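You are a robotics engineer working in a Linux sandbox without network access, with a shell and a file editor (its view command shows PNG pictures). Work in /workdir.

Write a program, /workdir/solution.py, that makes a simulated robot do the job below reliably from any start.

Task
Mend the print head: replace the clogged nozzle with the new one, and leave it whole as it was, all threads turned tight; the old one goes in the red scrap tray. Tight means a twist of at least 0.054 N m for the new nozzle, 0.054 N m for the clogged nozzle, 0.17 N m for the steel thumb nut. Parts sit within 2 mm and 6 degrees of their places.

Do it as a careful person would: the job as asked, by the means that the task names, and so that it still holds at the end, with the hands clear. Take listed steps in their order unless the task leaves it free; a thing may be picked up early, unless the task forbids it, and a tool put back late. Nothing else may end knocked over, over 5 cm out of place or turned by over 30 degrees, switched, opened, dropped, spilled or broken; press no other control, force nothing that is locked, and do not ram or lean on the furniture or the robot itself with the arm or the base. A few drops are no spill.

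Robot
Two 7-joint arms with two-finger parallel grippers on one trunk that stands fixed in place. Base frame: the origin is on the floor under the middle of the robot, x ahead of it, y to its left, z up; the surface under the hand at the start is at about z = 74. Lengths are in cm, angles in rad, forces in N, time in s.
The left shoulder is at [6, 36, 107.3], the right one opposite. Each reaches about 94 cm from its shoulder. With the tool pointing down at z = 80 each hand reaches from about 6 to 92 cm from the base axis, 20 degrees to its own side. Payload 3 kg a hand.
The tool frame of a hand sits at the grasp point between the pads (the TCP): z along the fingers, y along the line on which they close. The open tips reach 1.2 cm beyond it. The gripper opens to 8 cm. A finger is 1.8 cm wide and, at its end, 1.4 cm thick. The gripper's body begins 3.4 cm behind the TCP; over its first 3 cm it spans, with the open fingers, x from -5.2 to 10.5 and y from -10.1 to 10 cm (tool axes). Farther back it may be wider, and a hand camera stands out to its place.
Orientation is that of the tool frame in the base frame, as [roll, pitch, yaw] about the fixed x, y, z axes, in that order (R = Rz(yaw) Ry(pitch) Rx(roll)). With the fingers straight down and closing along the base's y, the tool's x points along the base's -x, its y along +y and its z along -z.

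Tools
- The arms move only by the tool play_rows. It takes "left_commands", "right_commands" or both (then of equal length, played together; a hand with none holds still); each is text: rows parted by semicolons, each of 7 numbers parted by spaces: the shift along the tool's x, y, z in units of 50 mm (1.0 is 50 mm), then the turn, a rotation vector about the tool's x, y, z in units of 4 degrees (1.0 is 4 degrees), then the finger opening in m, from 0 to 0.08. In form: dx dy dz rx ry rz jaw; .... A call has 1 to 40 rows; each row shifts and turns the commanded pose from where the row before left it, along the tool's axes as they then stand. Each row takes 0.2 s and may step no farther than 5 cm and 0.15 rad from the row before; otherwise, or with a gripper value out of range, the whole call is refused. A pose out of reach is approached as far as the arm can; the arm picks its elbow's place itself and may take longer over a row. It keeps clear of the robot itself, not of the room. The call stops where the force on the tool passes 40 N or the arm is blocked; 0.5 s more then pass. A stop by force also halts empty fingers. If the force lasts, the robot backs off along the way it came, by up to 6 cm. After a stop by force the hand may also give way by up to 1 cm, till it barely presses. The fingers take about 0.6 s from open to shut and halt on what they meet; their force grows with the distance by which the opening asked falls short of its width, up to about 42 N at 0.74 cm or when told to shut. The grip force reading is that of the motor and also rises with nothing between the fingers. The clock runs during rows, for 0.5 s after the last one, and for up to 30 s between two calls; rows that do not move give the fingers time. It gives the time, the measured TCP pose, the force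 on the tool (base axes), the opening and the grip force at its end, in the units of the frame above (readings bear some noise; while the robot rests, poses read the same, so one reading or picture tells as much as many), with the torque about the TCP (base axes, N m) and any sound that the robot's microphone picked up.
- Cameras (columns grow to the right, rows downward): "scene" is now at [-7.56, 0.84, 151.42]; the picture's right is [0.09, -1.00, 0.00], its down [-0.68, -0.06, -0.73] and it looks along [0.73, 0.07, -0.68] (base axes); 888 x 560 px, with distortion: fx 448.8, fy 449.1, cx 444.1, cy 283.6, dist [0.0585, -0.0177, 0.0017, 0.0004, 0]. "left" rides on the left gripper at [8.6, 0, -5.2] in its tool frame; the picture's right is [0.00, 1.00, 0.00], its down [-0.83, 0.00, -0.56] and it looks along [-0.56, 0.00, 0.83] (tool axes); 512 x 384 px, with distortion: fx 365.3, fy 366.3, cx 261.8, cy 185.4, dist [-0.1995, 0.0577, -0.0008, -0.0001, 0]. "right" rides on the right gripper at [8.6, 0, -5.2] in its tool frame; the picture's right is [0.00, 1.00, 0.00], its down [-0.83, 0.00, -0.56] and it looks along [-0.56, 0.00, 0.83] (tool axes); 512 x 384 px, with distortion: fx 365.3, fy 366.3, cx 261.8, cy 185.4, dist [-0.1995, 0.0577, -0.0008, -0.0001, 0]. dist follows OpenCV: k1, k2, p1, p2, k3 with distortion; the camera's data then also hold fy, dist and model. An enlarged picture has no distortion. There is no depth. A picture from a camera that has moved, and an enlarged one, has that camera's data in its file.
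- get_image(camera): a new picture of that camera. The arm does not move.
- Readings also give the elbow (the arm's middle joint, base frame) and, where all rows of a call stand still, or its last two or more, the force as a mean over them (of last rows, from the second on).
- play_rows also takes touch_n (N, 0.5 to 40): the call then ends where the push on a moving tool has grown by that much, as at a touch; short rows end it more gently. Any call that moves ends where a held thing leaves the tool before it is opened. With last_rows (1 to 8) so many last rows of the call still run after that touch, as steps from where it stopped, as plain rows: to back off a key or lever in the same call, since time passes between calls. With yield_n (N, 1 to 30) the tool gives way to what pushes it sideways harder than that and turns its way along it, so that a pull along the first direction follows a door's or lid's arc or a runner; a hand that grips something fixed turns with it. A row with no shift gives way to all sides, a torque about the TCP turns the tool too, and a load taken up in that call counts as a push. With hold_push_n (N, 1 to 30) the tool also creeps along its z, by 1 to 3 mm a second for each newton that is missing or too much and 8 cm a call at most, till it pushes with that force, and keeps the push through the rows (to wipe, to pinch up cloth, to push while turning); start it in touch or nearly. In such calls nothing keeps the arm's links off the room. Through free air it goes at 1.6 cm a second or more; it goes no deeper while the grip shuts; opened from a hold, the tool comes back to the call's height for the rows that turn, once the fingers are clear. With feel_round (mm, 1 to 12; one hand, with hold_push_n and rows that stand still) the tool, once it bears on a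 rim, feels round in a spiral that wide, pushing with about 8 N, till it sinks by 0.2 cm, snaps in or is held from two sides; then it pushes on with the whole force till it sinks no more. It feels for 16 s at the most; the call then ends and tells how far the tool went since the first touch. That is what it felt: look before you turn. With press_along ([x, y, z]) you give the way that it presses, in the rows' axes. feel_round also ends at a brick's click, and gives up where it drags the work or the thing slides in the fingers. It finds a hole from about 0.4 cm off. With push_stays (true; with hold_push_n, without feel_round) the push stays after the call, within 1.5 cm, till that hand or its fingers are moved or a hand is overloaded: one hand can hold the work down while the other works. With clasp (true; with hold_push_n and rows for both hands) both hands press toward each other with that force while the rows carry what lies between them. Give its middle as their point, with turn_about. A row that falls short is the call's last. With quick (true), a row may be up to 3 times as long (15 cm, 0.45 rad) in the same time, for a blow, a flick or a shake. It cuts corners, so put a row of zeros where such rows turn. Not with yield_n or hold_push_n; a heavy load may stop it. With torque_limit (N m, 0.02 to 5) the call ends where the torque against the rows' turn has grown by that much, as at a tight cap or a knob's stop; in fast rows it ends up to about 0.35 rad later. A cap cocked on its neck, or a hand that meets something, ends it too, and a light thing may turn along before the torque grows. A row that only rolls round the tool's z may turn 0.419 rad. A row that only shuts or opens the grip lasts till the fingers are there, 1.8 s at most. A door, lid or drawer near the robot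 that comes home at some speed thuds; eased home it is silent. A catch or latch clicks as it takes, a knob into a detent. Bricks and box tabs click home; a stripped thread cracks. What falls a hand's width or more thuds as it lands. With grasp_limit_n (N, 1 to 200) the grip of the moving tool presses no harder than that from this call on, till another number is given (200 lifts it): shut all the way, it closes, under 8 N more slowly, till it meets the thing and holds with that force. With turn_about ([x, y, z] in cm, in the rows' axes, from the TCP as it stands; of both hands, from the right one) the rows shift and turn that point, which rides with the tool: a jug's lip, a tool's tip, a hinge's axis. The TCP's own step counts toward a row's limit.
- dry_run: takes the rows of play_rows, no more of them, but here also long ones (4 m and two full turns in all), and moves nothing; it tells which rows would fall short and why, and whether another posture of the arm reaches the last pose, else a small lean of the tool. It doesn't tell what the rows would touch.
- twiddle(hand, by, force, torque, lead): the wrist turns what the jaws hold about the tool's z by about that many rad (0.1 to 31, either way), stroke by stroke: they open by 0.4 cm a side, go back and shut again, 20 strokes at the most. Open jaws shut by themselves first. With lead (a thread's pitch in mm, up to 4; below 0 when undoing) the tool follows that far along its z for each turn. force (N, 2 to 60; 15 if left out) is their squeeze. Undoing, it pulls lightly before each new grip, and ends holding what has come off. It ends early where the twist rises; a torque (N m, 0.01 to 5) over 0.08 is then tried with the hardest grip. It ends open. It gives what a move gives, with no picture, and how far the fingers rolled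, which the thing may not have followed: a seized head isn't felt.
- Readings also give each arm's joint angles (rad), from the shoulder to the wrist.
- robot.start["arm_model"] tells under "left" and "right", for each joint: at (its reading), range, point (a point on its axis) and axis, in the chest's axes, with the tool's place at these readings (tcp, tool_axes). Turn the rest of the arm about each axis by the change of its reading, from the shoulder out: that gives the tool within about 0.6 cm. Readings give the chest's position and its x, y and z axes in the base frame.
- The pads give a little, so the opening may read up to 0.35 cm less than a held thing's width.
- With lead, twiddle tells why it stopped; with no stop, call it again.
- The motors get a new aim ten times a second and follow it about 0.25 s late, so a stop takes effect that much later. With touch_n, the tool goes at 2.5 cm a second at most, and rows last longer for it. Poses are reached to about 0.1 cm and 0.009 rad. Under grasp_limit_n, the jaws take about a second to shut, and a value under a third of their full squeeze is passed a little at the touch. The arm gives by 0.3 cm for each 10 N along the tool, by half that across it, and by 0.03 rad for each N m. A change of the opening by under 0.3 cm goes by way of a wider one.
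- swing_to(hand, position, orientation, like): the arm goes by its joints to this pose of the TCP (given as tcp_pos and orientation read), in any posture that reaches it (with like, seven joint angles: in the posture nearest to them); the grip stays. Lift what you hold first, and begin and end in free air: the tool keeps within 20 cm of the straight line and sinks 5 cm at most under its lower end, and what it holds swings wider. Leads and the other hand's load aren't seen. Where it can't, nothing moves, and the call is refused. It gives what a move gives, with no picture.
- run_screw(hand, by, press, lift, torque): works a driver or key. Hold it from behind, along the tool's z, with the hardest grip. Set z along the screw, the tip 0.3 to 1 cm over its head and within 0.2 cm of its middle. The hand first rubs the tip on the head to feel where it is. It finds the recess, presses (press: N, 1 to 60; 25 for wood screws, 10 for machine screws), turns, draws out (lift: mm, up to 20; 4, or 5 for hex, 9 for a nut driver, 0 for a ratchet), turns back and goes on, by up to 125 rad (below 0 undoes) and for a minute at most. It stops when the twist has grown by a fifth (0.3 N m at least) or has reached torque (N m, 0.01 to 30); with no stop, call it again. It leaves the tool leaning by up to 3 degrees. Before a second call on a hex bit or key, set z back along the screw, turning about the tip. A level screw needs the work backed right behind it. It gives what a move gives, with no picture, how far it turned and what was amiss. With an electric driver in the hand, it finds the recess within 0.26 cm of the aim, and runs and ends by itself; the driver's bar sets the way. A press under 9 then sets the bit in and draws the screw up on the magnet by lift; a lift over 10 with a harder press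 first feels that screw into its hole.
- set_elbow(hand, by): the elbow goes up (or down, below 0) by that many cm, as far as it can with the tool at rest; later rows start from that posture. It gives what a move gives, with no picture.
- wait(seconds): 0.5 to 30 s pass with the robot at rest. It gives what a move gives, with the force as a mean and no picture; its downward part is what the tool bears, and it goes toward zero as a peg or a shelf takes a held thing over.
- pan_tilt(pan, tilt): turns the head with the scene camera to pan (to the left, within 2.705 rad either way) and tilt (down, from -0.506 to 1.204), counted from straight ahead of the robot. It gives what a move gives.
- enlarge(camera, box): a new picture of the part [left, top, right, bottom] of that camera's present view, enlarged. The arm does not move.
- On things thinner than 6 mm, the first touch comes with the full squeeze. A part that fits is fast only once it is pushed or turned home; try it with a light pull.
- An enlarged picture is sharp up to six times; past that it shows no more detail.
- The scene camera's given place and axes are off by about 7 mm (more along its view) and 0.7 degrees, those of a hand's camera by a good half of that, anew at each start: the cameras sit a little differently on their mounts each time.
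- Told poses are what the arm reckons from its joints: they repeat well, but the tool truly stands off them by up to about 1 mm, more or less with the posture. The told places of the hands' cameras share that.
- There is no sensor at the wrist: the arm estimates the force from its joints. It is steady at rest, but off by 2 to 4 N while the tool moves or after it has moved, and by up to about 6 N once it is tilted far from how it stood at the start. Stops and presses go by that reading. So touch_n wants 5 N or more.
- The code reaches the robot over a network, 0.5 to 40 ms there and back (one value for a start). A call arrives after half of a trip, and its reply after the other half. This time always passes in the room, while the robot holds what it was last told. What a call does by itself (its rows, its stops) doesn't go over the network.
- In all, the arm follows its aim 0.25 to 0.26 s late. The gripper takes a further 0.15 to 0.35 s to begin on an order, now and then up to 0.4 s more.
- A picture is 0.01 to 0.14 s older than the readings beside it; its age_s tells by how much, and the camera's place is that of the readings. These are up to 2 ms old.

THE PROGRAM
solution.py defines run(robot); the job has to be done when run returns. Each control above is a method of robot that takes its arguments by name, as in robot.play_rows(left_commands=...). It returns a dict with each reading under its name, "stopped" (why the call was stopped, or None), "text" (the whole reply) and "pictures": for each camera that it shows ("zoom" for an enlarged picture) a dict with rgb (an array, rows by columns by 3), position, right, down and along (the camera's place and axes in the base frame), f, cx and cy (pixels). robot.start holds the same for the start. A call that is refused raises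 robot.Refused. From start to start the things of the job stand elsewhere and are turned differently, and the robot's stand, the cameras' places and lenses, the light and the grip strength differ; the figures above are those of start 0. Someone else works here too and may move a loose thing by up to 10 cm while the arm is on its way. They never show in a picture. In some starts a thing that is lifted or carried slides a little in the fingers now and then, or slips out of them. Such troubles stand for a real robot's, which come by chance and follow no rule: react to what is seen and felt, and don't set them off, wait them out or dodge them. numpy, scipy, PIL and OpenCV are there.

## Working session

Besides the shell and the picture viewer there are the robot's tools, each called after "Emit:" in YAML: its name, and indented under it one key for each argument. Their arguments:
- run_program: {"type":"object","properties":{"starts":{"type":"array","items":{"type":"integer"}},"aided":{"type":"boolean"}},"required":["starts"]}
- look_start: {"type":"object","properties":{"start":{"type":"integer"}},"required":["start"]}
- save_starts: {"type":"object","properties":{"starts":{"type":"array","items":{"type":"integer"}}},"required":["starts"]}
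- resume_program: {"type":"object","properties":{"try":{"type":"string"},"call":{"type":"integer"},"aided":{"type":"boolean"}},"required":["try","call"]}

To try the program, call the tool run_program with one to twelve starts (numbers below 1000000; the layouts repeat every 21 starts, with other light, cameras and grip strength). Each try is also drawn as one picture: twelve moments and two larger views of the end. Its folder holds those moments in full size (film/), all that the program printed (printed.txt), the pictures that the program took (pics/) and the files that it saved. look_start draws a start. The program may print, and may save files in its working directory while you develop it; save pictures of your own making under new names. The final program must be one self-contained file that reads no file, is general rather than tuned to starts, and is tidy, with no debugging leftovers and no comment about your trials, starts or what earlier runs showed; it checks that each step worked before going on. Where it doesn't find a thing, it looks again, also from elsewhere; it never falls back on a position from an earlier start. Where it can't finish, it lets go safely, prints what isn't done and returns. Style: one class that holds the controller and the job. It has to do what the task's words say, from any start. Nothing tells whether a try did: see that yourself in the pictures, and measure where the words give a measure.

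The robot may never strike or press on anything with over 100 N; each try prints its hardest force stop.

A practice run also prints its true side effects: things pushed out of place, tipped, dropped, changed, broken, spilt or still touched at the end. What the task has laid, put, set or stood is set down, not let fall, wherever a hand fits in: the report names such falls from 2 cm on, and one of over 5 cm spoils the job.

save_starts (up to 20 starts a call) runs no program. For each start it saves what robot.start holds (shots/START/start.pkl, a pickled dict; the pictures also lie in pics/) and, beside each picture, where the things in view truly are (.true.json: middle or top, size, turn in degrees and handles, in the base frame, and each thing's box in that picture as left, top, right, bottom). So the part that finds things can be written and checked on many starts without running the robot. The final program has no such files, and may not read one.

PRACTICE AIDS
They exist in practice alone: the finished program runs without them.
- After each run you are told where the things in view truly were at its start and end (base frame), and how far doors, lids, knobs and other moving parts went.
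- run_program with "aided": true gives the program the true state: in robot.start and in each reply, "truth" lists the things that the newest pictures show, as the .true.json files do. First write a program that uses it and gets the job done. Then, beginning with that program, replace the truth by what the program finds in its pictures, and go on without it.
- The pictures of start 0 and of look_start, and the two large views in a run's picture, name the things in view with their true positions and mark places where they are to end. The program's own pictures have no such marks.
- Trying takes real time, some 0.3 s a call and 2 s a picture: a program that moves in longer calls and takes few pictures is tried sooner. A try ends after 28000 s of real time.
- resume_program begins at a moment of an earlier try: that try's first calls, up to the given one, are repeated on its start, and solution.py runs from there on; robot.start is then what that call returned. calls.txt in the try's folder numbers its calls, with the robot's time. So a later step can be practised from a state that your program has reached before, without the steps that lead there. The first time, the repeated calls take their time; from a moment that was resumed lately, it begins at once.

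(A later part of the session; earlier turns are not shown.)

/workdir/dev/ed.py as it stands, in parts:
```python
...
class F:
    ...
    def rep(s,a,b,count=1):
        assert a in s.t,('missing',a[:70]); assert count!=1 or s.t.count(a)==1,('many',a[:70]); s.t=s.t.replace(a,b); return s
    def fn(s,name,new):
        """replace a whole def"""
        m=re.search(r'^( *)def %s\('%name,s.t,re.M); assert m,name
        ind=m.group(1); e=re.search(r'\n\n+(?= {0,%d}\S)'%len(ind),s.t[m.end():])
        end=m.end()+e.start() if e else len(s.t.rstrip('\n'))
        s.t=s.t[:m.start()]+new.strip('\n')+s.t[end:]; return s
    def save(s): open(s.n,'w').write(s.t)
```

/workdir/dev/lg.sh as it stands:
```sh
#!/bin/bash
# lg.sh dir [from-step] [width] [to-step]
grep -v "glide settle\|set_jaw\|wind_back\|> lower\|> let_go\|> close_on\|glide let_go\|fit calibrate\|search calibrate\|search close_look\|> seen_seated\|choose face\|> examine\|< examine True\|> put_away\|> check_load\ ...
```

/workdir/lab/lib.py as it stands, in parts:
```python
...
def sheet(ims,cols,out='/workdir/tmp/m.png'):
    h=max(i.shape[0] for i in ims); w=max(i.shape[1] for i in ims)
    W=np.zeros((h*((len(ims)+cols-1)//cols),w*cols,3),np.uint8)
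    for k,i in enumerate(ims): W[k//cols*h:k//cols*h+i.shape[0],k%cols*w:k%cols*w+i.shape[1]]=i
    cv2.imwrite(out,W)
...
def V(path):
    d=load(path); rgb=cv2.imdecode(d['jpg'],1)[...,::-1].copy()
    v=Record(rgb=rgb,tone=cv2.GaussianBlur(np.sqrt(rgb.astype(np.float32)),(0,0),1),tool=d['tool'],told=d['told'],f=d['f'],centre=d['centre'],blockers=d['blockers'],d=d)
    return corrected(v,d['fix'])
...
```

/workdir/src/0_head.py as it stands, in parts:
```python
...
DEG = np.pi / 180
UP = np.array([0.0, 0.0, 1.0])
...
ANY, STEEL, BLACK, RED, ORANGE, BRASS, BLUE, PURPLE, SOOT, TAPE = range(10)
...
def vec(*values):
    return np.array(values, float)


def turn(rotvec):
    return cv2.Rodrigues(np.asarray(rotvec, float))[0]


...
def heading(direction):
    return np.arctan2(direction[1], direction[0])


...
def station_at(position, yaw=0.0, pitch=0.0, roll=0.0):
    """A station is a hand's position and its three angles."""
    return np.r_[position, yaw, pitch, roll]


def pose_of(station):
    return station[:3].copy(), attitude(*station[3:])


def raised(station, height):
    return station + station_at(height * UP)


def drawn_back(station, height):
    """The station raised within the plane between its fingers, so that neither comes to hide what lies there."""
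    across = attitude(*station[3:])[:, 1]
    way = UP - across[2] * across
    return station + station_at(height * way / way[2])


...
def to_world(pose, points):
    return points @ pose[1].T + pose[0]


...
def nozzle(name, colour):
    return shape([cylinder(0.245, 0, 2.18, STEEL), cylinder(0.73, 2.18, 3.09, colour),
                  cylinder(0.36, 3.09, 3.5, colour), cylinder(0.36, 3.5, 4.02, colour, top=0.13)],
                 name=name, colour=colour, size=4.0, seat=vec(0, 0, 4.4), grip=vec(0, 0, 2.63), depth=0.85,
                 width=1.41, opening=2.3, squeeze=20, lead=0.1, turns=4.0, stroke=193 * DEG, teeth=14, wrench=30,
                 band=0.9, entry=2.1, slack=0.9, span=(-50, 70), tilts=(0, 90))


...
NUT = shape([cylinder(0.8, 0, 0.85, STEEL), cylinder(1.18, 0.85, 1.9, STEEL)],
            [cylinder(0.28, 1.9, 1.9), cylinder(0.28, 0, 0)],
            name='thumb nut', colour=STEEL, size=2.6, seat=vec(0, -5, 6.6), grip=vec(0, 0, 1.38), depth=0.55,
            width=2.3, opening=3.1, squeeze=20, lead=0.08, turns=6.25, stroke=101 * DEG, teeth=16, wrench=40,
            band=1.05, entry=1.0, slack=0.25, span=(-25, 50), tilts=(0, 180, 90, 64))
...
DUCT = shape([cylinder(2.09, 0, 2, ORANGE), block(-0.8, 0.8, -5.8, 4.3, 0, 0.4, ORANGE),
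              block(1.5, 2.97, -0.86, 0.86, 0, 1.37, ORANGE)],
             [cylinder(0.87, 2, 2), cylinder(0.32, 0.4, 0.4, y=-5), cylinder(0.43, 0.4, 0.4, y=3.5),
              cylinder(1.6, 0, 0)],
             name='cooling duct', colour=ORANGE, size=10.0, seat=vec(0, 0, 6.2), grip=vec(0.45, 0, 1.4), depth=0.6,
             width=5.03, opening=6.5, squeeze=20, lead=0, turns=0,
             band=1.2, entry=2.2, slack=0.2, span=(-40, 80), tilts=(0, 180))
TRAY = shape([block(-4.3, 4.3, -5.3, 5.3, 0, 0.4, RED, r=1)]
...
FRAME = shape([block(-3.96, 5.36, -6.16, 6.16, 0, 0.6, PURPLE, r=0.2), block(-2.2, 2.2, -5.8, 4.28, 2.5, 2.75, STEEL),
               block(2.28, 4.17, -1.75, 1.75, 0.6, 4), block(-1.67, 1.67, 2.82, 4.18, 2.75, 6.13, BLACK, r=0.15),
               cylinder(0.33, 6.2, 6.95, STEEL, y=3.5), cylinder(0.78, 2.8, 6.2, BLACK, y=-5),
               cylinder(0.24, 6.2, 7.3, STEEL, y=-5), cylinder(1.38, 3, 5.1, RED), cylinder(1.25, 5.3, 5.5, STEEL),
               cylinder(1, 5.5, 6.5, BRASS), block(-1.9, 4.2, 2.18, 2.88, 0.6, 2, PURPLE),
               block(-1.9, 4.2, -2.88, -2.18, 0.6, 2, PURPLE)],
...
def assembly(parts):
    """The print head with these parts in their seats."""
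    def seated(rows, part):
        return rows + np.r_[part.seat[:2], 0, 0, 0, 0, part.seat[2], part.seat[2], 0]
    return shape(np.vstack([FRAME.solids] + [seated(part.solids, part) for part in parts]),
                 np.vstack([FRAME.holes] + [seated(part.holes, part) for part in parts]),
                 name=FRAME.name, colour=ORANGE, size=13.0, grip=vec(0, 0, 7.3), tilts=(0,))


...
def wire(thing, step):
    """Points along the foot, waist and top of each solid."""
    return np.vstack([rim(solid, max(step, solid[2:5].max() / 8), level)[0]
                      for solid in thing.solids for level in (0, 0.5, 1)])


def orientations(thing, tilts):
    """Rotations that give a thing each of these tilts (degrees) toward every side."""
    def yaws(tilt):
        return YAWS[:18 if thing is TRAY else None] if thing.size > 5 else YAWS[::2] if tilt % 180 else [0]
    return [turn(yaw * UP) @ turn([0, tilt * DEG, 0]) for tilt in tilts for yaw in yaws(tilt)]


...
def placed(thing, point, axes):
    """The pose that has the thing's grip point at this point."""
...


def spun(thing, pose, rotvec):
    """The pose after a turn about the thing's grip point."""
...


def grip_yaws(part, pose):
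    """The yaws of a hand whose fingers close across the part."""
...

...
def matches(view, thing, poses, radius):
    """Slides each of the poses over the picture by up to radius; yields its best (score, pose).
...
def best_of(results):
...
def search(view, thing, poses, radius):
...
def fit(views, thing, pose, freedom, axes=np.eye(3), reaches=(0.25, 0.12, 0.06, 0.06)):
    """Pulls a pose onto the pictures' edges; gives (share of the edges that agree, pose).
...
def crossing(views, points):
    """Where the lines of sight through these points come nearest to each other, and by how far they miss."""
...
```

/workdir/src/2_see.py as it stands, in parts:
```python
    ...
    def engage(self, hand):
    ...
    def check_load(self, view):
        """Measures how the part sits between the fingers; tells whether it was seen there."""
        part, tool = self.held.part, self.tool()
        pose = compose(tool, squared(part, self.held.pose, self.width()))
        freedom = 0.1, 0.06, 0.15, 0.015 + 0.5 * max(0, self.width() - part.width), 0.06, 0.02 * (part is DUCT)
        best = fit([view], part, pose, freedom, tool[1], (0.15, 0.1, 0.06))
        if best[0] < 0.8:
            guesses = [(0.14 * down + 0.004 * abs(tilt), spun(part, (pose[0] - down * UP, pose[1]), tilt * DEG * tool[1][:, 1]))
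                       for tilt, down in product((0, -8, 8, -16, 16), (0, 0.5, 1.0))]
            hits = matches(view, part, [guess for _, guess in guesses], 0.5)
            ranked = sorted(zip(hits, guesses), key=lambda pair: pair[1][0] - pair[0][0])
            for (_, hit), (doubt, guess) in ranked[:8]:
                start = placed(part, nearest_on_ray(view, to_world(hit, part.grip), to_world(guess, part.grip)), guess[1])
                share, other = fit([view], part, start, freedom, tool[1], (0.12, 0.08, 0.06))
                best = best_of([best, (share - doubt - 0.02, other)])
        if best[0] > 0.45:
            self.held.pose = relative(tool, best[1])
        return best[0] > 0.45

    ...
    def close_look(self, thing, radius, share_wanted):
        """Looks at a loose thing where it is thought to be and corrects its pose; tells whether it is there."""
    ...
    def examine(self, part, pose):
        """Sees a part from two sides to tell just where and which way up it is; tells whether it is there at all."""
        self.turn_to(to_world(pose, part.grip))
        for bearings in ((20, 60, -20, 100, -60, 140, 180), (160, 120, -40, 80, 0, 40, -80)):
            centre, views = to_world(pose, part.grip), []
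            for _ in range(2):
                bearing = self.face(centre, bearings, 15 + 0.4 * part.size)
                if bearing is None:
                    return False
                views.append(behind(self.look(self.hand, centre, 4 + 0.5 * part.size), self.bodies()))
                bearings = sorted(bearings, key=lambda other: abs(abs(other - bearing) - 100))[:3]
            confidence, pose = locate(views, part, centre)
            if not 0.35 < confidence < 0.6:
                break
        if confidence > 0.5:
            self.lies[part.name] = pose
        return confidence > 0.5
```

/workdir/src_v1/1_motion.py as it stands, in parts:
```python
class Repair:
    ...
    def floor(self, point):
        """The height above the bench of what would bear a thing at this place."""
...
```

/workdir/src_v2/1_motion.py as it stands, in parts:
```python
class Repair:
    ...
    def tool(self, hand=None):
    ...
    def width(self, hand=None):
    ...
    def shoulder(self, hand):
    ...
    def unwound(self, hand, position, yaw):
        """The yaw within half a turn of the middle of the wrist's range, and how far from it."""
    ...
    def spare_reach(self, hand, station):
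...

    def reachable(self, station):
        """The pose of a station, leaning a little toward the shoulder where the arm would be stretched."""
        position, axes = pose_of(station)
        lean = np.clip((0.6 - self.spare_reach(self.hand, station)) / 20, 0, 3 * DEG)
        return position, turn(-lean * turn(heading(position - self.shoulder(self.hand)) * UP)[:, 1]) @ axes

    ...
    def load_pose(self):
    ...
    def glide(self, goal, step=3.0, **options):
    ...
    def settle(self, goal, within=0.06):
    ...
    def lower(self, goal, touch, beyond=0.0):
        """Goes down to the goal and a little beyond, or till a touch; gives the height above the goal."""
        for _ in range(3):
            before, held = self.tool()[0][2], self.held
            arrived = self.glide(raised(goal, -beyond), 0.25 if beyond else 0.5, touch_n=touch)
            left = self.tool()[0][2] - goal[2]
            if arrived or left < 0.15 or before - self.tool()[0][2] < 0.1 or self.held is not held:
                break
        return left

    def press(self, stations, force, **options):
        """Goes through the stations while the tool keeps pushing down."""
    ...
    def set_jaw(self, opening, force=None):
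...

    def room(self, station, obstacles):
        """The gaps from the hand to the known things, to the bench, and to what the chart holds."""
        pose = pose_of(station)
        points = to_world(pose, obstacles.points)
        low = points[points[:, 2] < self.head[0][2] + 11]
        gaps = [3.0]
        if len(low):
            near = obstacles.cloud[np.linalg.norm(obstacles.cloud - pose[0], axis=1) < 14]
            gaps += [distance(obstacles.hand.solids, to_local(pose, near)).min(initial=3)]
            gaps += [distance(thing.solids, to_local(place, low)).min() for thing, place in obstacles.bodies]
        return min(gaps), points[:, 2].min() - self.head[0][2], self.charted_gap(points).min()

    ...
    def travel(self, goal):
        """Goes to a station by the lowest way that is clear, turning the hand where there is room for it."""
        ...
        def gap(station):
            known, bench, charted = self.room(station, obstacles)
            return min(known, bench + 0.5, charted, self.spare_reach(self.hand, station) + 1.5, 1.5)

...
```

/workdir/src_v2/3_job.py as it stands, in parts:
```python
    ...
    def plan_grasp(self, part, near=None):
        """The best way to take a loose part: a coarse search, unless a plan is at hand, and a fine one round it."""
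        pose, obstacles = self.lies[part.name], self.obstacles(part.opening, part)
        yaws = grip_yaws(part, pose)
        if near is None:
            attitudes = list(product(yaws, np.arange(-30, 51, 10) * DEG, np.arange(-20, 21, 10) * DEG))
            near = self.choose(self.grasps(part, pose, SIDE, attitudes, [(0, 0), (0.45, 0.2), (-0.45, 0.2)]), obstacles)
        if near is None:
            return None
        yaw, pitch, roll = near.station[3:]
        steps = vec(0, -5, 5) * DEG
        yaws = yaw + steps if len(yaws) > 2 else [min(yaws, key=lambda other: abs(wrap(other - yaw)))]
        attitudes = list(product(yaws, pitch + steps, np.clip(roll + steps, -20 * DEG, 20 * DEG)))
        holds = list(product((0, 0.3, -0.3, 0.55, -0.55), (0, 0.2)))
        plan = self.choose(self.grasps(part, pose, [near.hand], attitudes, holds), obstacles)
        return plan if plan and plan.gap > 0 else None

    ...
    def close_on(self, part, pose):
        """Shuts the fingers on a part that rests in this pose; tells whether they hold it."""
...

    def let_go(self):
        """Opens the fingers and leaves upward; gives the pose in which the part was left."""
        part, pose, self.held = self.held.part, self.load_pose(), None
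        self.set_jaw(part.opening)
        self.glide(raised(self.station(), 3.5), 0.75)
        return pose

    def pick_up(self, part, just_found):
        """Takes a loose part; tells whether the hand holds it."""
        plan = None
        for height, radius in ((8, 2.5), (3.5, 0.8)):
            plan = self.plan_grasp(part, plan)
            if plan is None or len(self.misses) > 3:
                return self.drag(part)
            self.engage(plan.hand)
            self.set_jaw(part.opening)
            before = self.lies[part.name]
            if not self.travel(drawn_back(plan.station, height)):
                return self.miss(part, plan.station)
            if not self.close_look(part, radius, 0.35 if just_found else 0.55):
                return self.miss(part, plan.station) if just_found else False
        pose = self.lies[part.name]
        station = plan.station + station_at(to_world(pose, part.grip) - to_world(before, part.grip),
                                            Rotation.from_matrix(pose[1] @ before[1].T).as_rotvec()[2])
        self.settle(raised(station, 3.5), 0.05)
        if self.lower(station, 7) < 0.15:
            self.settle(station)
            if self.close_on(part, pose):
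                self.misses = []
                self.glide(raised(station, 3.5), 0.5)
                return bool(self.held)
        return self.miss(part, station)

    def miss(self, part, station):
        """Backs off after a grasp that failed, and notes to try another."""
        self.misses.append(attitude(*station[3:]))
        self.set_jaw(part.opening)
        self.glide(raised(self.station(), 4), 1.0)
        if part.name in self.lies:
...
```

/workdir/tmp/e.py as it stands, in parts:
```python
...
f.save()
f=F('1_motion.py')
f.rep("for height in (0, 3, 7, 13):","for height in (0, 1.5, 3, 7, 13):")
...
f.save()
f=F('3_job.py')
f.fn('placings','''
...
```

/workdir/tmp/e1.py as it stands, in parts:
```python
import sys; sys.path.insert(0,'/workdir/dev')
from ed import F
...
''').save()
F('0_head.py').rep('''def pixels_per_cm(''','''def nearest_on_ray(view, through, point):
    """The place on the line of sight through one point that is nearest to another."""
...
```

```bash
cd /workdir; sed -i 's/if best\[0\] > 0.45:/if best[0] > 0.55:/; s/return best\[0\] > 0.45/return best[0] > 0.55/' src/2_see.py; grep -h "stance" runs/02[6-9]_*/log.txt runs/03*/log.txt | sed 's/  */ /g' | awk '{ for(i=1;i<=NF;i++) if ($i ~ /^[01]\.[0-9][0-9]$/ || $i ~ /^-0\.[0-9][0-9]$/) { c=$i; break }; if (c>0.35 && c<0.68) print }' | sed 's/axis \[[^]]*\] //' | cut -c1-150
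```

```text
 stance new nozzle [163, 165] 0.49 [66.05 -4.44 76.72] yaw -221 tilt 90.0 TRUE ([65.5, -3.4, 75.3], 44.0, 90)
 stance thumb nut [418, 420] 0.61 [53.41 -8.89 75.06] yaw -90 tilt 0.0 TRUE ([53.4, -8.9, 74.9], 17.0, 0)
 stance new nozzle [250, 252] 0.56 [74.55 2.7 74.72] yaw -231 tilt 33.6 TRUE ([70.4, -17.6, 74.7], -80.0, 90)
 stance new nozzle [254, 256] 0.53 [74.61 2.01 73.97] yaw 46 tilt 31.3 TRUE ([70.4, -17.6, 74.7], -80.0, 90)
 stance clogged nozzle [153, 155] 0.40 [80. 27.24 74.67] yaw -10 tilt 33.4 TRUE ([80.5, 28.3, 75.2], -8.0, 90)
 stance clogged nozzle [177, 179] 0.39 [80.46 28.5 75.22] yaw 82 tilt 90.0 TRUE ([80.5, 28.3, 75.2], -8.0, 90)
 stance clogged nozzle [206, 208] 0.37 [80.49 27.49 74.77] yaw 6 tilt 23.6 TRUE ([80.7, 28.2, 75.1], -8.0, 90)
```

```bash
cd /workdir; grep -l "stance clogged nozzle \[177, 179\]" runs/03*/log.txt; cat lab/t19.py; cat lab/t5.py; python3 lab/t9.py 32/51:153 32/51:155 32/51:177 32/51:179 32/51:206 32/51:208
```

```text
runs/032_start51/log.txt
exec(open('/workdir/lab/lib.py').read())
ims=[]
for a in sys.argv[1:]:
    run,n,nm=a.split(':'); run=glob.glob('runs/0*'+run.replace('/','_start'))[-1]
    v=V(f'{run}/view_{n}.pkl'); thing,p0,p1,_,_,_,bl=load(f'{run}/fit_{n}_{nm}.pkl'); thing=THINGS[thing.name]; v.blockers=bl
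    print(search(v,thing,[p1],0.1)[0])
    im=draw(v,thing,p1,s=1,step=0.15); pal=palette(v)
    m=np.zeros_like(im); m[pal[thing.colour]]=(0,200,255); m[pal[TAPE]]=(255,0,0); m[pal[STEEL]]=(90,90,90)
    ims+=[im,m]
    print(np.percentile(v.hsv[0][pal[thing.colour]],[5,25,50,75,95]))
sheet(ims,2)
exec(open('/workdir/lab/lib.py').read())
ims=[]
for a in sys.argv[1:]:
    run,n=a.split(':'); run=glob.glob('runs/0*'+run.replace('/','_start'))[-1]
    name,rough,ids,bl=load(f'{run}/stance_{n}.pkl'); part=THINGS[name]
    vs=[V(f'{run}/view_{i}.pkl') for i in ids]
    for v,b in zip(vs,bl): v.blockers=b
    s,p=locate(vs,part,rough if len(rough)==3 else to_world(rough,part.grip))
    print(a,'%.2f'%s,[round(search(v,part,[p],.1)[0],2) for v in vs],[round(fit([v],part,p,(.001,0,0,0,0,0),reaches=(.06,))[0],2) for v in vs])
    for v in vs:
        im=draw(v,part,p,s=2,step=.2); u=project(v,to_world(p,part.grip))*2; k=300/(2*1.6*part.size*pixels_per_cm(v,p[0]))
        ims.append(cv2.warpAffine(im,np.array([[k,0,150-k*u[0]],[0,k,150-k*u[1]]]),(300,300),flags=cv2.INTER_AREA))
sheet(ims,4)
```

```bash
cd /workdir; python3 lab/t5.py 32/51:155 32/51:179 32/51:208 32/46:252; dev/lg.sh 032_start51 4 170 5 | head -50
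```

```text
32/51:155 0.40 [0.26, 0.25] [np.float64(0.62), np.float64(0.61)]
32/51:179 0.39 [0.37, 0.03] [np.float64(0.8), np.float64(0.44)]
32/51:208 0.37 [0.14, 0.28] [np.float64(0.73), np.float64(0.7)]
32/46:252 0.56 [0.33, 0.33] [np.float64(0.67), np.float64(0.65)]
== 4 take off the OLD #115 t273 real 494
 > unscrew #115 t273 OLD
 > scrap #141 t341
 choose scrap 144 left [76.9 26.9 77.4] yaw 60 pitch 35 roll 0 cost 1.7 room [0.9 1.8 3. ] spare 2.7
 INJECT OLD [76.9 26.9 87.3]
 #142 t346 travel scrap [76.82, 26.86, 87.3] F [0.4, -0.1, 0.2] w 0.0 T 0.0 {'heard': 'thud'}
 DROPPED #143 {'OLD': array([76.69, 26.83, 86.4])}
 < scrap False
 > find #143 t348 OLD
 scan OLD v146 15 ['0.3 [81.2 26.2 74.7] yaw 10 tilt 90.0 TRUE ([80.5, 28.3, 75.2], -8.0, 90)
 stance OLD [153, 155] 0.4 [80. 27.2 74.6] yaw -10 tilt 33.4 TRUE ([80.5, 28.3, 75.2], -8.0, 90)
 stance OLD [157, 159] 0.3 [80.4 27.1 74.6] yaw 7 tilt 29.5 TRUE ([80.5, 28.3, 75.2], -8.0, 90)
 < examine False
 scan OLD v161 16 ['0.3 [76.1 10.3 79.8] yaw -10 tilt 90.0 TRUE ([80.5, 28.3, 75.2], -8.0, 90)
 scan OLD v171 6 ['0.3 [81.9 28.0 74.7] yaw -230 tilt 90.0 TRUE ([80.5, 28.3, 75.2], -8.0, 90)
 stance OLD [177, 179] 0.3 [80.4 28.5 75.2] yaw 82 tilt 90.0 TRUE ([80.5, 28.3, 75.2], -8.0, 90)
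 stance OLD [182, 184] 0.8 [80.5 28.4 75.2] yaw 80 tilt 90.0 TRUE ([80.5, 28.3, 75.2], -8.0, 90)
 < put_away False
 choose plan_grasp 56 left [80.4 27.8 76.0] yaw -100 pitch 0 roll 0 cost 1.0 room [0.4 0.8 3. ] spare 5.0
 choose plan_grasp 78 left [80.4 27.8 76.0] yaw -100 pitch 0 roll 0 cost 1.0 room [0.4 0.8 3. ] spare 5.0
 fit look OLD v187 0.8 [80.4 28.4 75.2] yaw 81 tilt 90.0 TRUE ([80.5, 28.3, 75.2], -8.0, 90)
 search verify OLD 0.29
 choose plan_grasp 78 left [80.3 27.8 76.0] yaw -99 pitch 0 roll 0 cost 1.1 room [0.4 0.8 3. ] spare 5.1
 fit look OLD v190 0.8 [80.4 28.5 75.2] yaw 82 tilt 90.0 TRUE ([80.5, 28.3, 75.2], -8.0, 90)
 search verify OLD 0.28
 < lower 1.63
 > miss #194 t437 OLD
 < pick_up False
 > find #196 t439 OLD
 scan OLD v200 2 ['0.3 [80.8 28.3 75.1] yaw -190 tilt 90.0 TRUE ([80.7, 28.2, 75.1], -8.0, 90)
 stance OLD [206, 208] 0.3 [80.4 27.4 74.7] yaw 6 tilt 23.6 TRUE ([80.7, 28.2, 75.1], -8.0, 90)
 stance OLD [210, 212] 0.6 [80.7 28.3 75.1] yaw -98 tilt 90.0 TRUE ([80.7, 28.2, 75.1], -8.0, 90)
 < put_away False
 choose plan_grasp 56 left [80.6 27.7 76.0] yaw 82 pitch 0 roll 0 cost 1.8 room [0.4 0.8 3. ] spare 4.8
 choose plan_grasp 78 left [80.7 27.7 76.0] yaw 82 pitch 0 roll -5 cost 1.7 room [0.5 0.6 3. ] spare 3.0
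 fit look OLD v215 0.9 [80.7 28.3 75.1] yaw -99 tilt 90.0 TRUE ([80.7, 28.2, 75.1], -8.0, 90)
 search verify OLD 0.18
 choose plan_grasp 52 left [80.6 27.7 76.0] yaw 81 pitch 0 roll -5 cost 1.7 room [0.5 0.6 3. ] spare 3.0
 fit look OLD v218 0.9 [80.6 28.3 75.1] yaw -98 tilt 90.0 TRUE ([80.7, 28.2, 75.1], -8.0, 90)
 search verify OLD 0.25
 < lower 1.75
 > miss #222 t485 OLD
 < pick_up False
 > find #224 t487 OLD
 scan OLD v228 2 ['0.3 [79.9 28.4 74.7] yaw -190 tilt 90.0 TRUE ([79.7, 28.3, 75.1], -8.0, 90)
 stance OLD [234, 236] 0.7 [79.7 28.4 75.2] yaw 83 tilt 90.0 TRUE ([79.7, 28.3, 75.1], -8.0, 90)
 < put_away True
== 5 put on the NEW #236 t499 real 750
```

View /workdir/tmp/m.png

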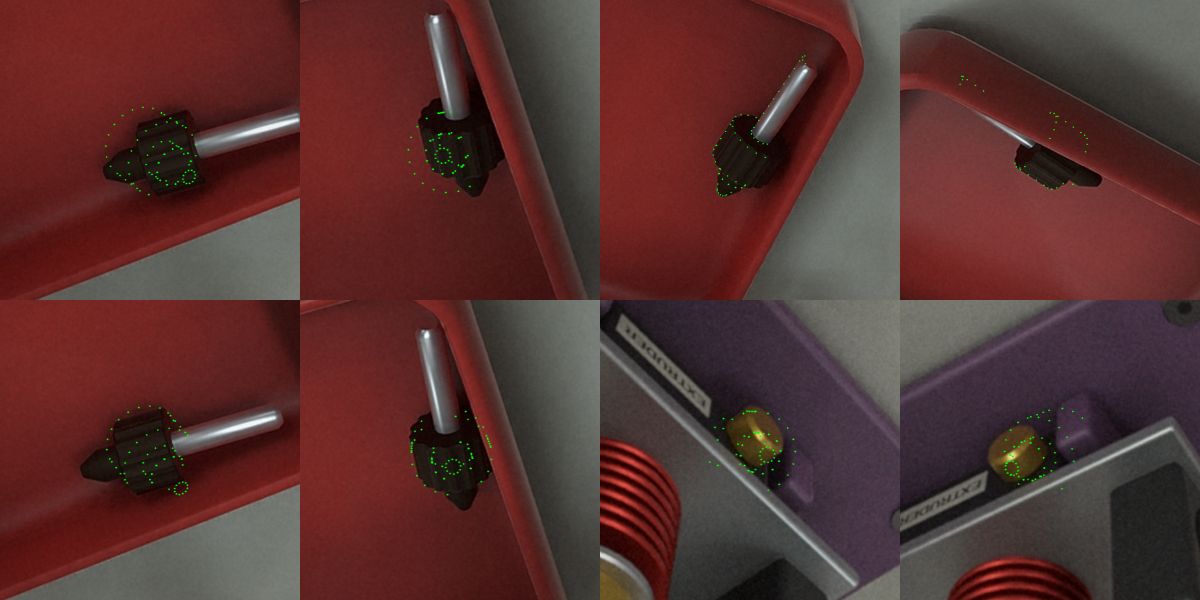

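```bash
cd /workdir; grep -c "> drag" runs/02[6-9]*/log.txt runs/03[0-2]*/log.txt | grep -v ":0"; for r in 032_start35 032_start49; do echo $r; dev/lg.sh $r 5 150 6 | grep -v "scan\|search verify" | head -48; done
```

```text
runs/028_start24/log.txt:5
runs/028_start41/log.txt:2
runs/032_start35/log.txt:1
runs/032_start41/log.txt:1
runs/032_start46/log.txt:1
runs/032_start49/log.txt:6
032_start35
== 5 put on the NEW #176 t416 real 604
 choose plan_grasp 9504 right [91.6 -13.2 77.5] yaw 140 pitch 50 roll 20 cost 9.3 room [3. 0.5 0.5 ] spare -0.2
 choose plan_grasp 243 right [91.7 -13.2 77.3] yaw 140 pitch 50 roll 20 cost 7.5 room [3. 0.2 0.4] spare -0.3
 fit look NEW v182 0.8 [92.3 -13.3 75.9] yaw -90 tilt 0.0 TRUE ([92.4, -13.4, 76.0], -5.0, 0)
 choose plan_grasp 243 right [91.8 -13.2 77.3] yaw 140 pitch 50 roll 20 cost 7.7 room [3. 0.2 0.3] spare -0.4
 fit look NEW v185 0.8 [92.2 -13.4 75.9] yaw -90 tilt 0.0 TRUE ([92.4, -13.4, 76.0], -5.0, 0)
 < close_on False
 > miss #191 t440 NEW
 < pick_up False
 > find #193 t443 NEW
 stance NEW [200, 202] 0.6 [89.1 -11.4 74.6] yaw -190 tilt 90.0 TRUE ([89.3, -11.4, 74.8], 79.0, 90)
 choose plan_grasp 56 right [87.9 -11.2 75.6] yaw 170 pitch 40 roll 0 cost 19.4 room [3. 0.0 -1.0] spare 2.3
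 choose plan_grasp 12 right [87.9 -11.2 75.6] yaw 170 pitch 40 roll 0 cost 19.4 room [3. 0.0 -1.0] spare 2.3
 fit look NEW v205 0.7 [89.1 -11.3 74.6] yaw -190 tilt 90.0 TRUE ([89.3, -11.4, 74.8], 79.0, 90)
 choose plan_grasp 12 right [88.0 -11.1 75.6] yaw 170 pitch 40 roll 0 cost 19.1 room [3. 0.0 -0.9] spare 2.2
 fit look NEW v208 0.7 [89.2 -11.4 74.6] yaw -190 tilt 90.0 TRUE ([89.3, -11.4, 74.8], 79.0, 90)
 < lower 2.68
 > miss #212 t482 NEW
 < pick_up False
 > find #214 t484 NEW
 stance NEW [220, 222] 0.7 [89.1 -11.4 74.6] yaw -190 tilt 90.0 TRUE ([89.3, -11.4, 74.8], 79.0, 90)
 choose plan_grasp 56 right [88.1 -11.2 75.6 ] yaw -10 pitch -30 roll 0 cost 23.4 room [3. 0.0 -1.3] spare 1.0
 choose plan_grasp 13 right [88.2 -11.3 75.6] yaw -10 pitch -30 roll 0 cost 21.8 room [3. 0.1 -1.4] spare 0.9
 fit look NEW v225 0.8 [89.4 -11.4 74.6] yaw -191 tilt 90.0 TRUE ([89.3, -11.4, 74.8], 79.0, 90)
 choose plan_grasp 13 right [88.5 -11.2 75.6] yaw -11 pitch -30 roll 0 cost 21.6 room [3. 0.1 -1.4] spare 0.6
 fit look NEW v228 0.5 [89.5 -11.4 74.6] yaw -193 tilt 90.0 TRUE ([89.3, -11.4, 74.8], 79.0, 90)
 < lower 3.20
 > miss #232 t514 NEW
 < pick_up False
 > find #234 t517 NEW
 stance NEW [240, 242] 0.8 [89.1 -11.4 74.6] yaw -191 tilt 90.0 TRUE ([89.3, -11.4, 74.8], 79.0, 90)
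 choose plan_grasp 56 right [88.0 -11.2 75.6] yaw 169 pitch 40 roll 0 cost 20.6 room [3. 0.1 -1.0] spare 2.2
 choose plan_grasp 12 right [88.3 -11.3 75.6] yaw 169 pitch 45 roll 0 cost 20.2 room [3. 0.1 -1.0] spare 2.3
 fit look NEW v246 0.7 [89.2 -11.4 74.6] yaw -190 tilt 90.0 TRUE ([89.3, -11.4, 74.8], 79.0, 90)
 choose plan_grasp 12 right [88.3 -11.2 75.6] yaw 170 pitch 45 roll 0 cost 20.3 room [3. 0.1 -1.1] spare 2.3
 fit look NEW v249 0.7 [89.1 -11.4 74.6] yaw -191 tilt 90.0 TRUE ([89.3, -11.4, 74.8], 79.0, 90)
 #253 t549 glide lower [88.3, -11.23, 78.0] F [-1.0, -1.3, 3.9] w 2.3 T 0.0 stopped in row 3 (right hand): the force on the tool passed its limit at 4
 #254 t550 glide lower [88.2, -11.29, 77.5] F [-0.9, -1.9, 4.1] w 2.3 T 0.0 stopped in row 3 (right hand): the force on the tool passed its limit at 4
 < lower 1.88
 > miss #254 t550 NEW
 < pick_up False
 > find #256 t552 NEW
 stance NEW [262, 265] 0.8 [89.1 -11.4 74.7 ] yaw -11 tilt 90.0 TRUE ([89.3, -11.4, 74.8], 79.0, 90)
 choose plan_grasp 56 right [87.9 -11.2 75.7 ] yaw 169 pitch 40 roll 0 cost 22.1 room [3. 0.1 -0.9] spare 2.3
 choose plan_grasp 12 right [87.9 -11.2 75.7 ] yaw 169 pitch 40 roll 0 cost 22.1 room [3. 0.1 -0.9] spare 2.3
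 > drag #265 t570 NEW
 choose drag 1296 None
 choose drag 1296 right [88.0 -11.2 76.3] yaw 130 pitch 20 roll 20 cost 7.3 room [3. 0.4 0.1] spare 1.2
032_start49
== 5 put on the NEW #145 t343 real 540
 choose plan_grasp 9504 left [87.1 20.5 77.5] yaw -20 pitch -20 roll 0 cost 0.9 room [2.1 2.0 1.9] spare 3.2
 fit look NEW v148 0.8 [87.4 20.5 76.1] yaw -90 tilt 0.0 TRUE ([87.4, 20.5, 76.0], -51.0, 0)
 fit look NEW v151 0.8 [87.4 20.5 76.1] yaw -90 tilt 0.0 TRUE ([87.4, 20.5, 76.0], -51.0, 0)
 choose set_in 36 left [75.9 11.0 82.8] yaw -30 pitch -15 roll 0 cost 0.0 room [0.8 7.3 3. ] spare 11.1
 INJECT NEW [81.9 16.1 83.3]
 DROPPED #157 {'NEW': array([79.42, 13.89, 83.6])}
 < set_in False
 > find #157 t366 NEW
 stance NEW [167, 169] 0.8 [78.1 19.1 74.8] yaw 4 tilt 90.0 TRUE ([77.9, 19.2, 74.8], 95.0, 90)
 choose plan_grasp 56 left [76.9 19.0 75.8] yaw -176 pitch 50 roll 0 cost 15.3 room [-0.5 0.3 3. ] spare 15.0
 choose plan_grasp 12 left [77.0 19.0 75.8 ] yaw -176 pitch 50 roll 0 cost 14.8 room [-0.6 0.2 3. ] spare 14.9
 > drag #169 t377 NEW
 choose drag 1296 left [77.4 19.1 76.6] yaw 80 pitch 0 roll 0 cost 1.2 room [0.6 1.4 3. ] spare 6.5
 #173 t398 press f [78.9, 19.08, 76.6] F [-1.9, 0.1, 1.7] w 0.3 T -0.0 stopped in row 5 (left hand): the force on the tool passed its limit at 40 N (t
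 < pick_up False
 > find #174 t399 NEW
 stance NEW [183, 185] 0.8 [78.2 19.0 74.8] yaw 4 tilt 90.0 TRUE ([78.1, 19.1, 74.7], 95.0, 90)
 choose plan_grasp 56 left [77. 18.9 75.7] yaw -176 pitch 50 roll 0 cost 15.8 room [-0.6 0.2 3. ] spare 14.9
 choose plan_grasp 12 left [77. 18.9 75.7] yaw -176 pitch 50 roll 0 cost 15.8 room [-0.6 0.2 3. ] spare 14.9
 > drag #185 t411 NEW
 choose drag 1296 left [77.6 19.3 76.5] yaw -90 pitch -20 roll 0 cost 1.1 room [0.5 1.1 3. ] spare 7.4
 < lower 0.10
 #189 t429 press f [82.71, 19.37, 75.4] F [0.3, 1.6, 0.0] w 0.1 T -0.0 stopped in row 13 (left hand): the force on the tool passed its limit at 40 N (
 < pick_up False
 > find #190 t430 NEW
 stance NEW [198, 200] 0.7 [78.7 19. 74.8] yaw -1 tilt 90.0 TRUE ([78.6, 19.0, 74.7], 86.0, 90)
 choose plan_grasp 56 left [77.4 19.0 75.8] yaw -181 pitch 50 roll 0 cost 15.6 room [-0.6 0.3 3. ] spare 14.4
 choose plan_grasp 12 left [77.4 19.0 75.8] yaw -181 pitch 50 roll 0 cost 15.6 room [-0.6 0.3 3. ] spare 14.4
 > drag #200 t442 NEW
 choose drag 1296 left [78.1 19.3 76.6] yaw -90 pitch -20 roll 0 cost 1.7 room [0.5 1.1 3. ] spare 6.9
 < pick_up False
 > find #205 t463 NEW
 stance NEW [214, 216] 0.7 [79.0 18.7 74.7] yaw -18 tilt 90.0 TRUE ([78.9, 18.9, 74.7], 73.0, 90)
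 choose plan_grasp 56 left [78.0 19.1 75.7] yaw -18 pitch -30 roll 0 cost 13.9 room [-0.5 0.2 3. ] spare 13.1
 choose plan_grasp 14 left [78.2 19.0 75.7] yaw -18 pitch -30 roll 0 cost 13.6 room [-0.6 0.2 3. ] spare 12.8
 > drag #216 t475 NEW
 choose drag 1296 left [78.3 19.3 76.5] yaw -80 pitch -20 roll 0 cost 2.3 room [0.2 1.0 3. ] spare 7.7
 < lower 0.22
 #221 t494 press f [80.98, 19.34, 76.7] F [0.0, 0.8, 1.9] w 0.4 T 0.0 stopped in row 8 (left hand): the force on the tool passed its limit at 40 N (th
 < pick_up False
 > find #222 t496 NEW
 stance NEW [230, 232] 0.7 [79.6 18.7 74.8] yaw -38 tilt 90.0 TRUE ([79.6, 18.8, 74.7], 55.0, 90)
 choose plan_grasp 56 left [78.9 19.3 75.7] yaw -38 pitch -20 roll 0 cost 12.0 room [-0.5 0.2 3. ] spare 10.0
 choose plan_grasp 27 left [79.1 19.2 75.7] yaw -38 pitch -25 roll 0 cost 11.2 room [-0.4 0.2 3. ] spare 10.8
 > drag #232 t506 NEW
 choose drag 1296 left [78.8 19.2 76.6 ] yaw 80 pitch 0 roll 20 cost 4.6 room [0.0 0.9 3. ] spare 10.8
 < lower 0.23
```

```bash
cd /workdir; cat lab/t15.py; cat runs/034_start35/printed.txt | head -40; grep -h "stopped in row" runs/032_start35/log.txt | head -2 | cut -c1-400; grep -n "as much" runs/032_start35/calls.txt | head -2 | cut -c1-300; sed -n 1,3p runs/032_start35/calls.txt | cut -c1-200
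```

```text
exec(open('/workdir/lab/lib.py').read())
j=job(sys.argv[1],int(sys.argv[2])); part=NEW; pose=j.lies[part.name]; print(pose[0])
ob=j.obstacles(part.opening,part); j.hand=j.main
rows=[]
for c,h,s,_ in j.grasps(part,pose,SIDE,list(product(YAWS,np.arange(-30,51,10)*DEG,np.arange(-20,21,10)*DEG)),[(0,0)]):
    s[3],tw=j.unwound(h,s[:3],s[3]); sp=j.spare_reach(h,s)
    if sp<-1.5 or tw>165*DEG: continue
    r=j.room(s,ob); rows.append((min(r[0],r[1]+1,r[2],1.3)+min(sp,0.5)-0.1*c,h,s[3:]/DEG,round(c,1),round(sp,1),round(tw/DEG),np.array(r)))
for r in sorted(rows,key=lambda r:-r[0])[:14]: print(*r[1:])
1.08 [91.5, -13.38, 77.47] [-2.508, -0.819, -1.161] [0.321, 1.515, -0.065, 0.567, -1.197, 0.56, -1.016]
[{'name': 'new nozzle', 'centre': [89.3, -11.4, 74.8], 'size': [1.5, 1.5, 4.0], 'yaw': 79.0, 'tilt': 90, 'foot_top_z': [73.8, 75.7]}]
   #253 t549 glide lower [88.3, -11.23, 78.08] F [-1.0, -1.3, 3.9] w 2.31 T 0.08 stopped in row 3 (right hand): the force on the tool passed its limit at 40 N (the readings are from after the stop); the commanded pose is now the measured one 
   #254 t550 glide lower [88.2, -11.29, 77.56] F [-0.9, -1.9, 4.1] w 2.31 T 0.08 stopped in row 3 (right hand): the force on the tool passed its limit at 40 N (the readings are from after the stop); the commanded pose is now the measured one 
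1 1.8 s play_rows
2 3.9 s play_rows
3 4.0 s enlarge
```

```bash
cd /workdir; tail -40 runs/034_start35/solution.py | cut -c1-200; awk '/#18[5-9]|#19[0-1]/' runs/032_start35/log.txt | cut -c1-300; sed -n 184,193p runs/032_start35/calls.txt | cut -c1-250
```

```text
def run(robot):
    s=robot.start
    print(s['right_gripper_width'], s['right_tcp_pos'], s['right_orientation'], s['right_joint angles'])
    o=robot.get_image(camera='right')
    print([t for t in o.get('truth',[]) if 'new' in t['name']])
    o=robot.enlarge(camera='right',box=[170,130,350,265])
  > lower #187 t435
  > close_on #190 t439 new nozzle
  > miss #191 t440 new nozzle
184 433.1 s play_rows
185 433.1 s enlarge
186 434.0 s play_rows
187 434.7 s play_rows
188 437.0 s play_rows
189 437.8 s play_rows
190 438.7 s play_rows
191 440.0 s play_rows
192 441.2 s play_rows
193 442.7 s play_rows
```

```bash
cd /workdir; python3 lab/t15.py 032_start35 5; python3 - <<'EOF'
exec(open('/workdir/lab/lib.py').read())
ims=[]
for n in (182,185):
    v=V(f'runs/032_start35/view_{n}.pkl'); ims.append(cv2.resize(np.ascontiguousarray(v.rgb[...,::-1]),(512,384)))
import glob
fs=sorted(glob.glob('runs/034_start35/pics/*.png'))+sorted(glob.glob('runs/033_start35/pics/*.png')); print(fs)
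for f in fs[:4]: ims.append(cv2.resize(cv2.imread(f),(512,384)))
sheet(ims,3)
EOF
cat runs/033_start35/printed.txt | head
```

```text
[ 92.29 -13.32  73.98]
right [140.  50.  20.] 5.2 -0.4 75 [3.   0.07 0.45]
right [200.  40. -20.] 5.1 0.5 135 [ 3.    0.89 -0.56]
right [210.  40. -10.] 4.7 0.5 145 [ 3.    1.28 -0.81]
right [ 30. -30.  10.] 4.4 -0.6 35 [3.   1.38 0.17]
right [210.  30. -10.] 4.6 -0.6 145 [3.   1.38 0.17]
right [220.  40. -10.] 4.7 0.4 155 [ 3.    1.28 -0.77]
right [ 20. -30.  20.] 4.8 -0.7 45 [3.   0.99 0.24]
right [200.  30. -20.] 5.0 -0.7 135 [3.   0.99 0.24]
right [220.  40. -20.] 5.2 0.7 155 [ 3.    0.89 -1.01]
right [210.  40. -20.] 5.2 0.7 145 [ 3.    0.89 -1.11]
right [140.  40.  20.] 5.0 -0.3 75 [ 3.    0.89 -0.37]
right [ 30. -30.  20.] 4.8 -0.2 35 [ 3.    0.99 -0.52]
right [210.  30. -20.] 5.0 -0.2 145 [ 3.    0.99 -0.52]
right [200.  50. -20.] 5.3 0.8 135 [ 3.    0.07 -1.23]
['runs/034_start35/pics/227_right.png', 'runs/034_start35/pics/228_zoom.png', 'runs/033_start35/pics/225_right.png', 'runs/033_start35/pics/226_zoom.png']
2.31 [91.57, -13.36, 77.45] [-2.559, -0.812, -1.128] [0.312, 1.587, -0.019, 0.443, -1.126, 0.611, -1.148]
[{'name': 'new nozzle', 'centre': [89.3, -11.4, 74.8], 'size': [1.5, 1.5, 4.0], 'yaw': 79.0, 'tilt': 90, 'foot_top_z': [73.8, 75.7]}]
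```

View /workdir/tmp/m.png

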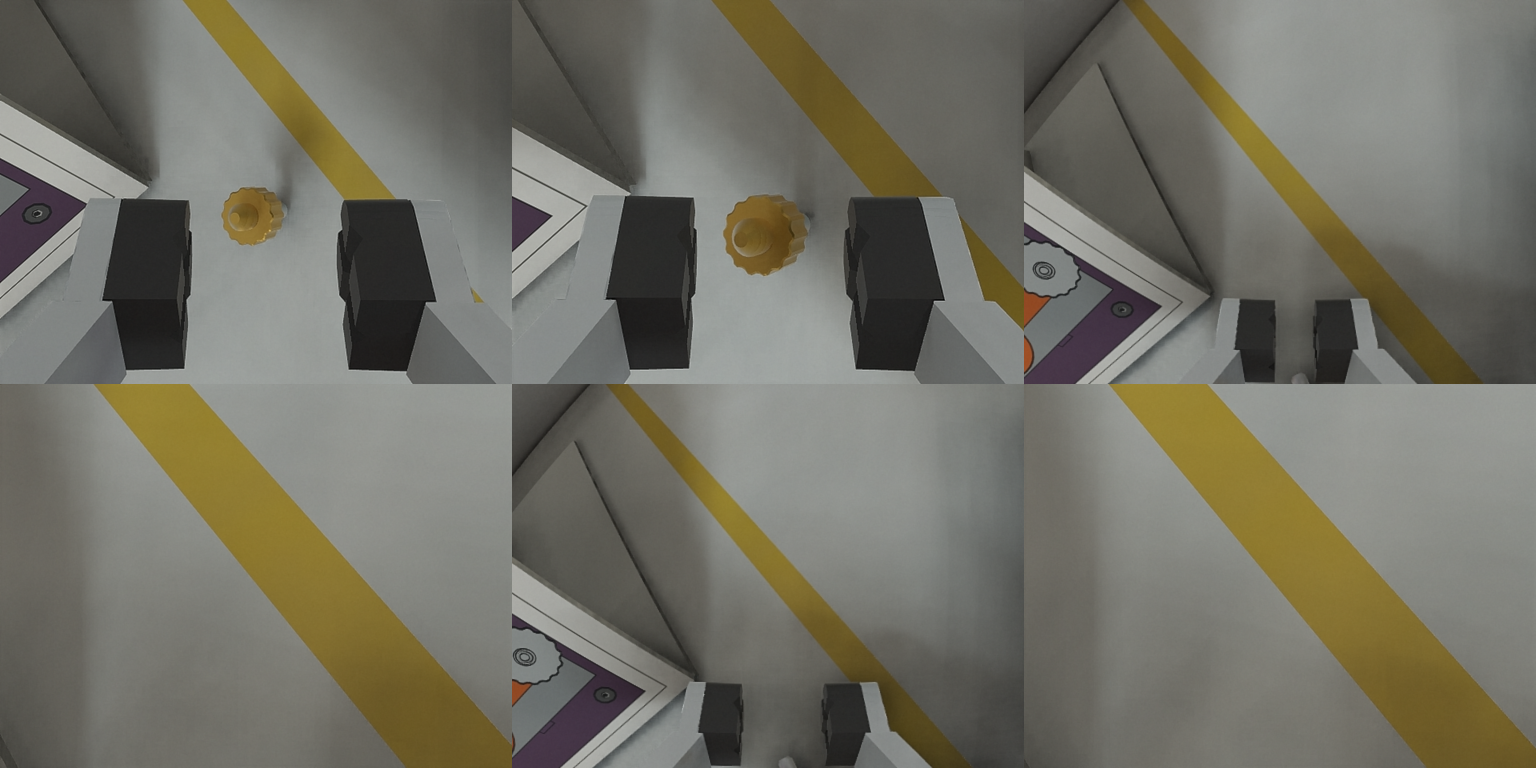

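```bash
cd /workdir; cat > tmp/e2.py <<'EOF'
import sys; sys.path.insert(0,'/workdir/dev')
from ed import F
h=F('0_head.py')
h.rep("name=FRAME.name, colour=ORANGE, size=13.0","name=FRAME.name, colour=ORANGE if DUCT in parts else PURPLE, size=13.0")
h.rep("slack=0.9, span=(-50, 70)","slack=0.9, span=(-50, 85)")
h.rep("slack=0.2, span=(-40, 80), tilts=(0, 180))","slack=0.2, span=(-40, 80), tilts=(0, 180, 90, -90))")
h.fn('judged','''
def sunk(part, pose, floor):
    """By how much more than a picture's error the pose puts the part under the floor."""
    return max(0, floor - 0.3 - to_world(pose, wire(part, 0.5))[:, 2].min())


def judged(views, part, pose, floor):
    """Fits a part's pose, and takes a tilt near one of its resting tilts to be that; gives (confidence, pose)."""
    share, pose = fit(views, part, pose, (0.3, 0.3, 0.3, 0.1, 0.1, 0.1 * (part is DUCT)))
    gap = min(vec(*part.tilts) * DEG - np.arccos(np.clip(pose[1][2, 2], -1, 1)), key=abs)
    if abs(gap) < 8 * DEG:
        pose = spun(part, pose, gap * turn(heading(pose[1][:, 2]) * UP)[:, 1])
        share, pose = fit(views, part, pose, (0.1, 0.1, 0.1, 0, 0, 0.02), reaches=(0.1, 0.06))
    score = np.mean([search(view, part, [pose], 0.1)[0] for view in views])
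    return share * min(1, score / 0.35) - 0.05 * (abs(gap) > 8 * DEG) - 0.5 * sunk(part, pose, floor), pose
''')
h.fn('locate','''
def locate(views, part, centre, floor):
    """Finds a part near a point in views from two sides, however it is turned; gives (confidence, pose)."""
    if part is DUCT:
        spins = [spin @ turn(lean * DEG * np.cross(spin[2], [0, 1, 0]))
                 for spin in orientations(part, part.tilts) for lean in (0, -20, 20)]
    else:
        spins = orientations(part, part.tilts + (30, 60, 120, 150))
    for radius in (1.5 if part is NUT else 3, 0.8):
        trials, poses = [], [placed(part, centre, spin) for spin in spins]
        for spin, *hits in zip(spins, *(matches(view, part, poses, radius) for view in views)):
            point, miss = crossing(views, [to_world(pose, part.grip) for _, pose in hits])
            doubt = 0.2 * (miss + sunk(part, placed(part, point, spin), floor))
            trials.append((np.mean([score for score, _ in hits]) - doubt, point, spin))
        trials.sort(key=lambda trial: -trial[0])
        centre = trials[0][1]
    best = best_of(judged(views, part, placed(part, point, spin), floor) for _, point, spin in trials[:8])
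    for angle in (20, 10, 10):
        if 0.25 < best[0] < 0.75:
            axes = best[1][1].T[:3 if part is DUCT else 2]
            best = best_of([best] + [judged(views, part, spun(part, best[1], angle * DEG * axis), floor)
                                     for axis in np.vstack([axes, -axes])])
    return best
''').save()

m=F('1_motion.py')
m.fn('reachable','''
    def reachable(self, station, hand=None):
        """The pose of a station, leaning a little toward the shoulder where the arm would be stretched."""
        (position, axes), hand = pose_of(station), hand or self.hand
        lean = np.clip((0.6 - self.spare_reach(hand, station)) / 20, 0, 3 * DEG)
        return position, turn(-lean * turn(heading(position - self.shoulder(hand)) * UP)[:, 1]) @ axes
''')
m.rep('''    def room(self, station, obstacles):
        """The gaps from the hand to the known things, to the bench, and to what the chart holds."""
        pose = pose_of(station)
''','''    def room(self, pose, obstacles):
        """The gaps from the hand to the known things, to the bench, and to what the chart holds."""
''')
m.fn('choose','''
    def choose(self, options, obstacles, least=30):
        """The best of (cost, hand, station, extra) once the want of room and reach adds to the cost."""
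        best = None
        for cost, hand, station, extra in sorted(options, key=lambda option: option[0]):
            if cost >= least:
                break
            station[3], twist = self.unwound(hand, station[:3], station[3])
            spare = self.spare_reach(hand, station)
            cost += 0.3 * max(0, 1.5 - spare) + 3 * max(0, twist - 2.3)
            if spare < -0.4 or twist > 155 * DEG or cost >= least:
                continue
            known, bench, charted = self.room(self.reachable(station, hand), obstacles)
            cost += 5 * max(0, 0.9 - known) ** 2 + 40 * max(0, 0.15 - bench) + 2 * max(0, 1.3 - charted) ** 2
            if cost < least:
                least = cost
                best = Record(hand=hand, station=station, extra=extra, cost=cost, known=known, gap=min(known, bench))
        return best
''')
m.rep("known, bench, charted = self.room(station, obstacles)","known, bench, charted = self.room(self.reachable(station), obstacles)")
m.rep('''            if arrived or left < 0.15 or before - self.tool()[0][2] < 0.1 or self.held is not held:
                break
''','''            if arrived or left < 0.15 or before - self.tool()[0][2] < 0.1 or self.held is not held:
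                break
            if 'passed its limit' in self.now['stopped']:
                break
''')
m.save()

s=F('2_see.py')
s.rep("locate(views, part, centre)","locate(views, part, centre, self.head[0][2])").save()

j=F('3_job.py')
j.rep('''        yaws = grip_yaws(part, pose)
        if near is None:
''','''        yaws = grip_yaws(part, pose)
        if part is DUCT and abs(pose[1][2, 2]) < 0.5:
            return None
        if near is None:
''')
j.fn('let_go','''
    def let_go(self):
        """Opens the fingers and leaves upward; gives the pose in which the part was left."""
        part, pose, self.held = self.held.part, self.load_pose(), None
        self.set_jaw(min(self.width() + part.opening - part.width, 8.0))
        self.glide(drawn_back(self.station(), 3.5), 0.75)
        return pose
''')
j.fn('pick_up','''
    def pick_up(self, part, just_found):
        """Takes a loose part; tells whether the hand holds it."""
        plan = self.plan_grasp(part)
        makeshift = self.plan_shift(part, 30 if plan is None else plan.cost - 9)
        if makeshift:
            return self.shift(part, makeshift)
        for height, radius in ((8, 2.5), (3.5, 0.8)):
            if plan is None:
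                raise RuntimeError('there is no room to take the %s' % part.name)
            self.engage(plan.hand)
            before = self.lies[part.name]
            self.set_jaw(part.opening + 0.6 * (plan.known > 0.9 and before[1][2, 2] > 0.9))
            if not self.travel(drawn_back(plan.station, height)):
                return self.miss(part, plan.station)
            if not self.close_look(part, radius, 0.35 if just_found else 0.55):
                return self.miss(part, plan.station) if just_found else False
            if height > 4:
                plan = self.plan_grasp(part, plan)
        pose = self.lies[part.name]
        station = plan.station + station_at(to_world(pose, part.grip) - to_world(before, part.grip),
                                            Rotation.from_matrix(pose[1] @ before[1].T).as_rotvec()[2])
        self.settle(drawn_back(station, 3.5), 0.05)
        if self.lower(station, 7) < 0.15:
            self.settle(station)
            if self.close_on(part, pose):
                self.misses = []
                self.glide(raised(station, 3.5), 0.5)
                return bool(self.held)
        return self.miss(part, station)
''')
j.save()
EOF
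python3 tmp/e2.py; grep -n "room(" dev/hook.py | cut -c1-50; grep -n "locate" dev/hook.py | cut -c1-160
```

```text
70:        L('    choose', _sys._getframe(1).f_cod
42:    if who not in ('scan', 'locate', 'judged', '<listcomp>'): L('      search', who.replace('close_look', 'close_look' if radius > 0.1 else 'verify'), thing.
52:_best = locate
53:def locate(views, part, rough):
```

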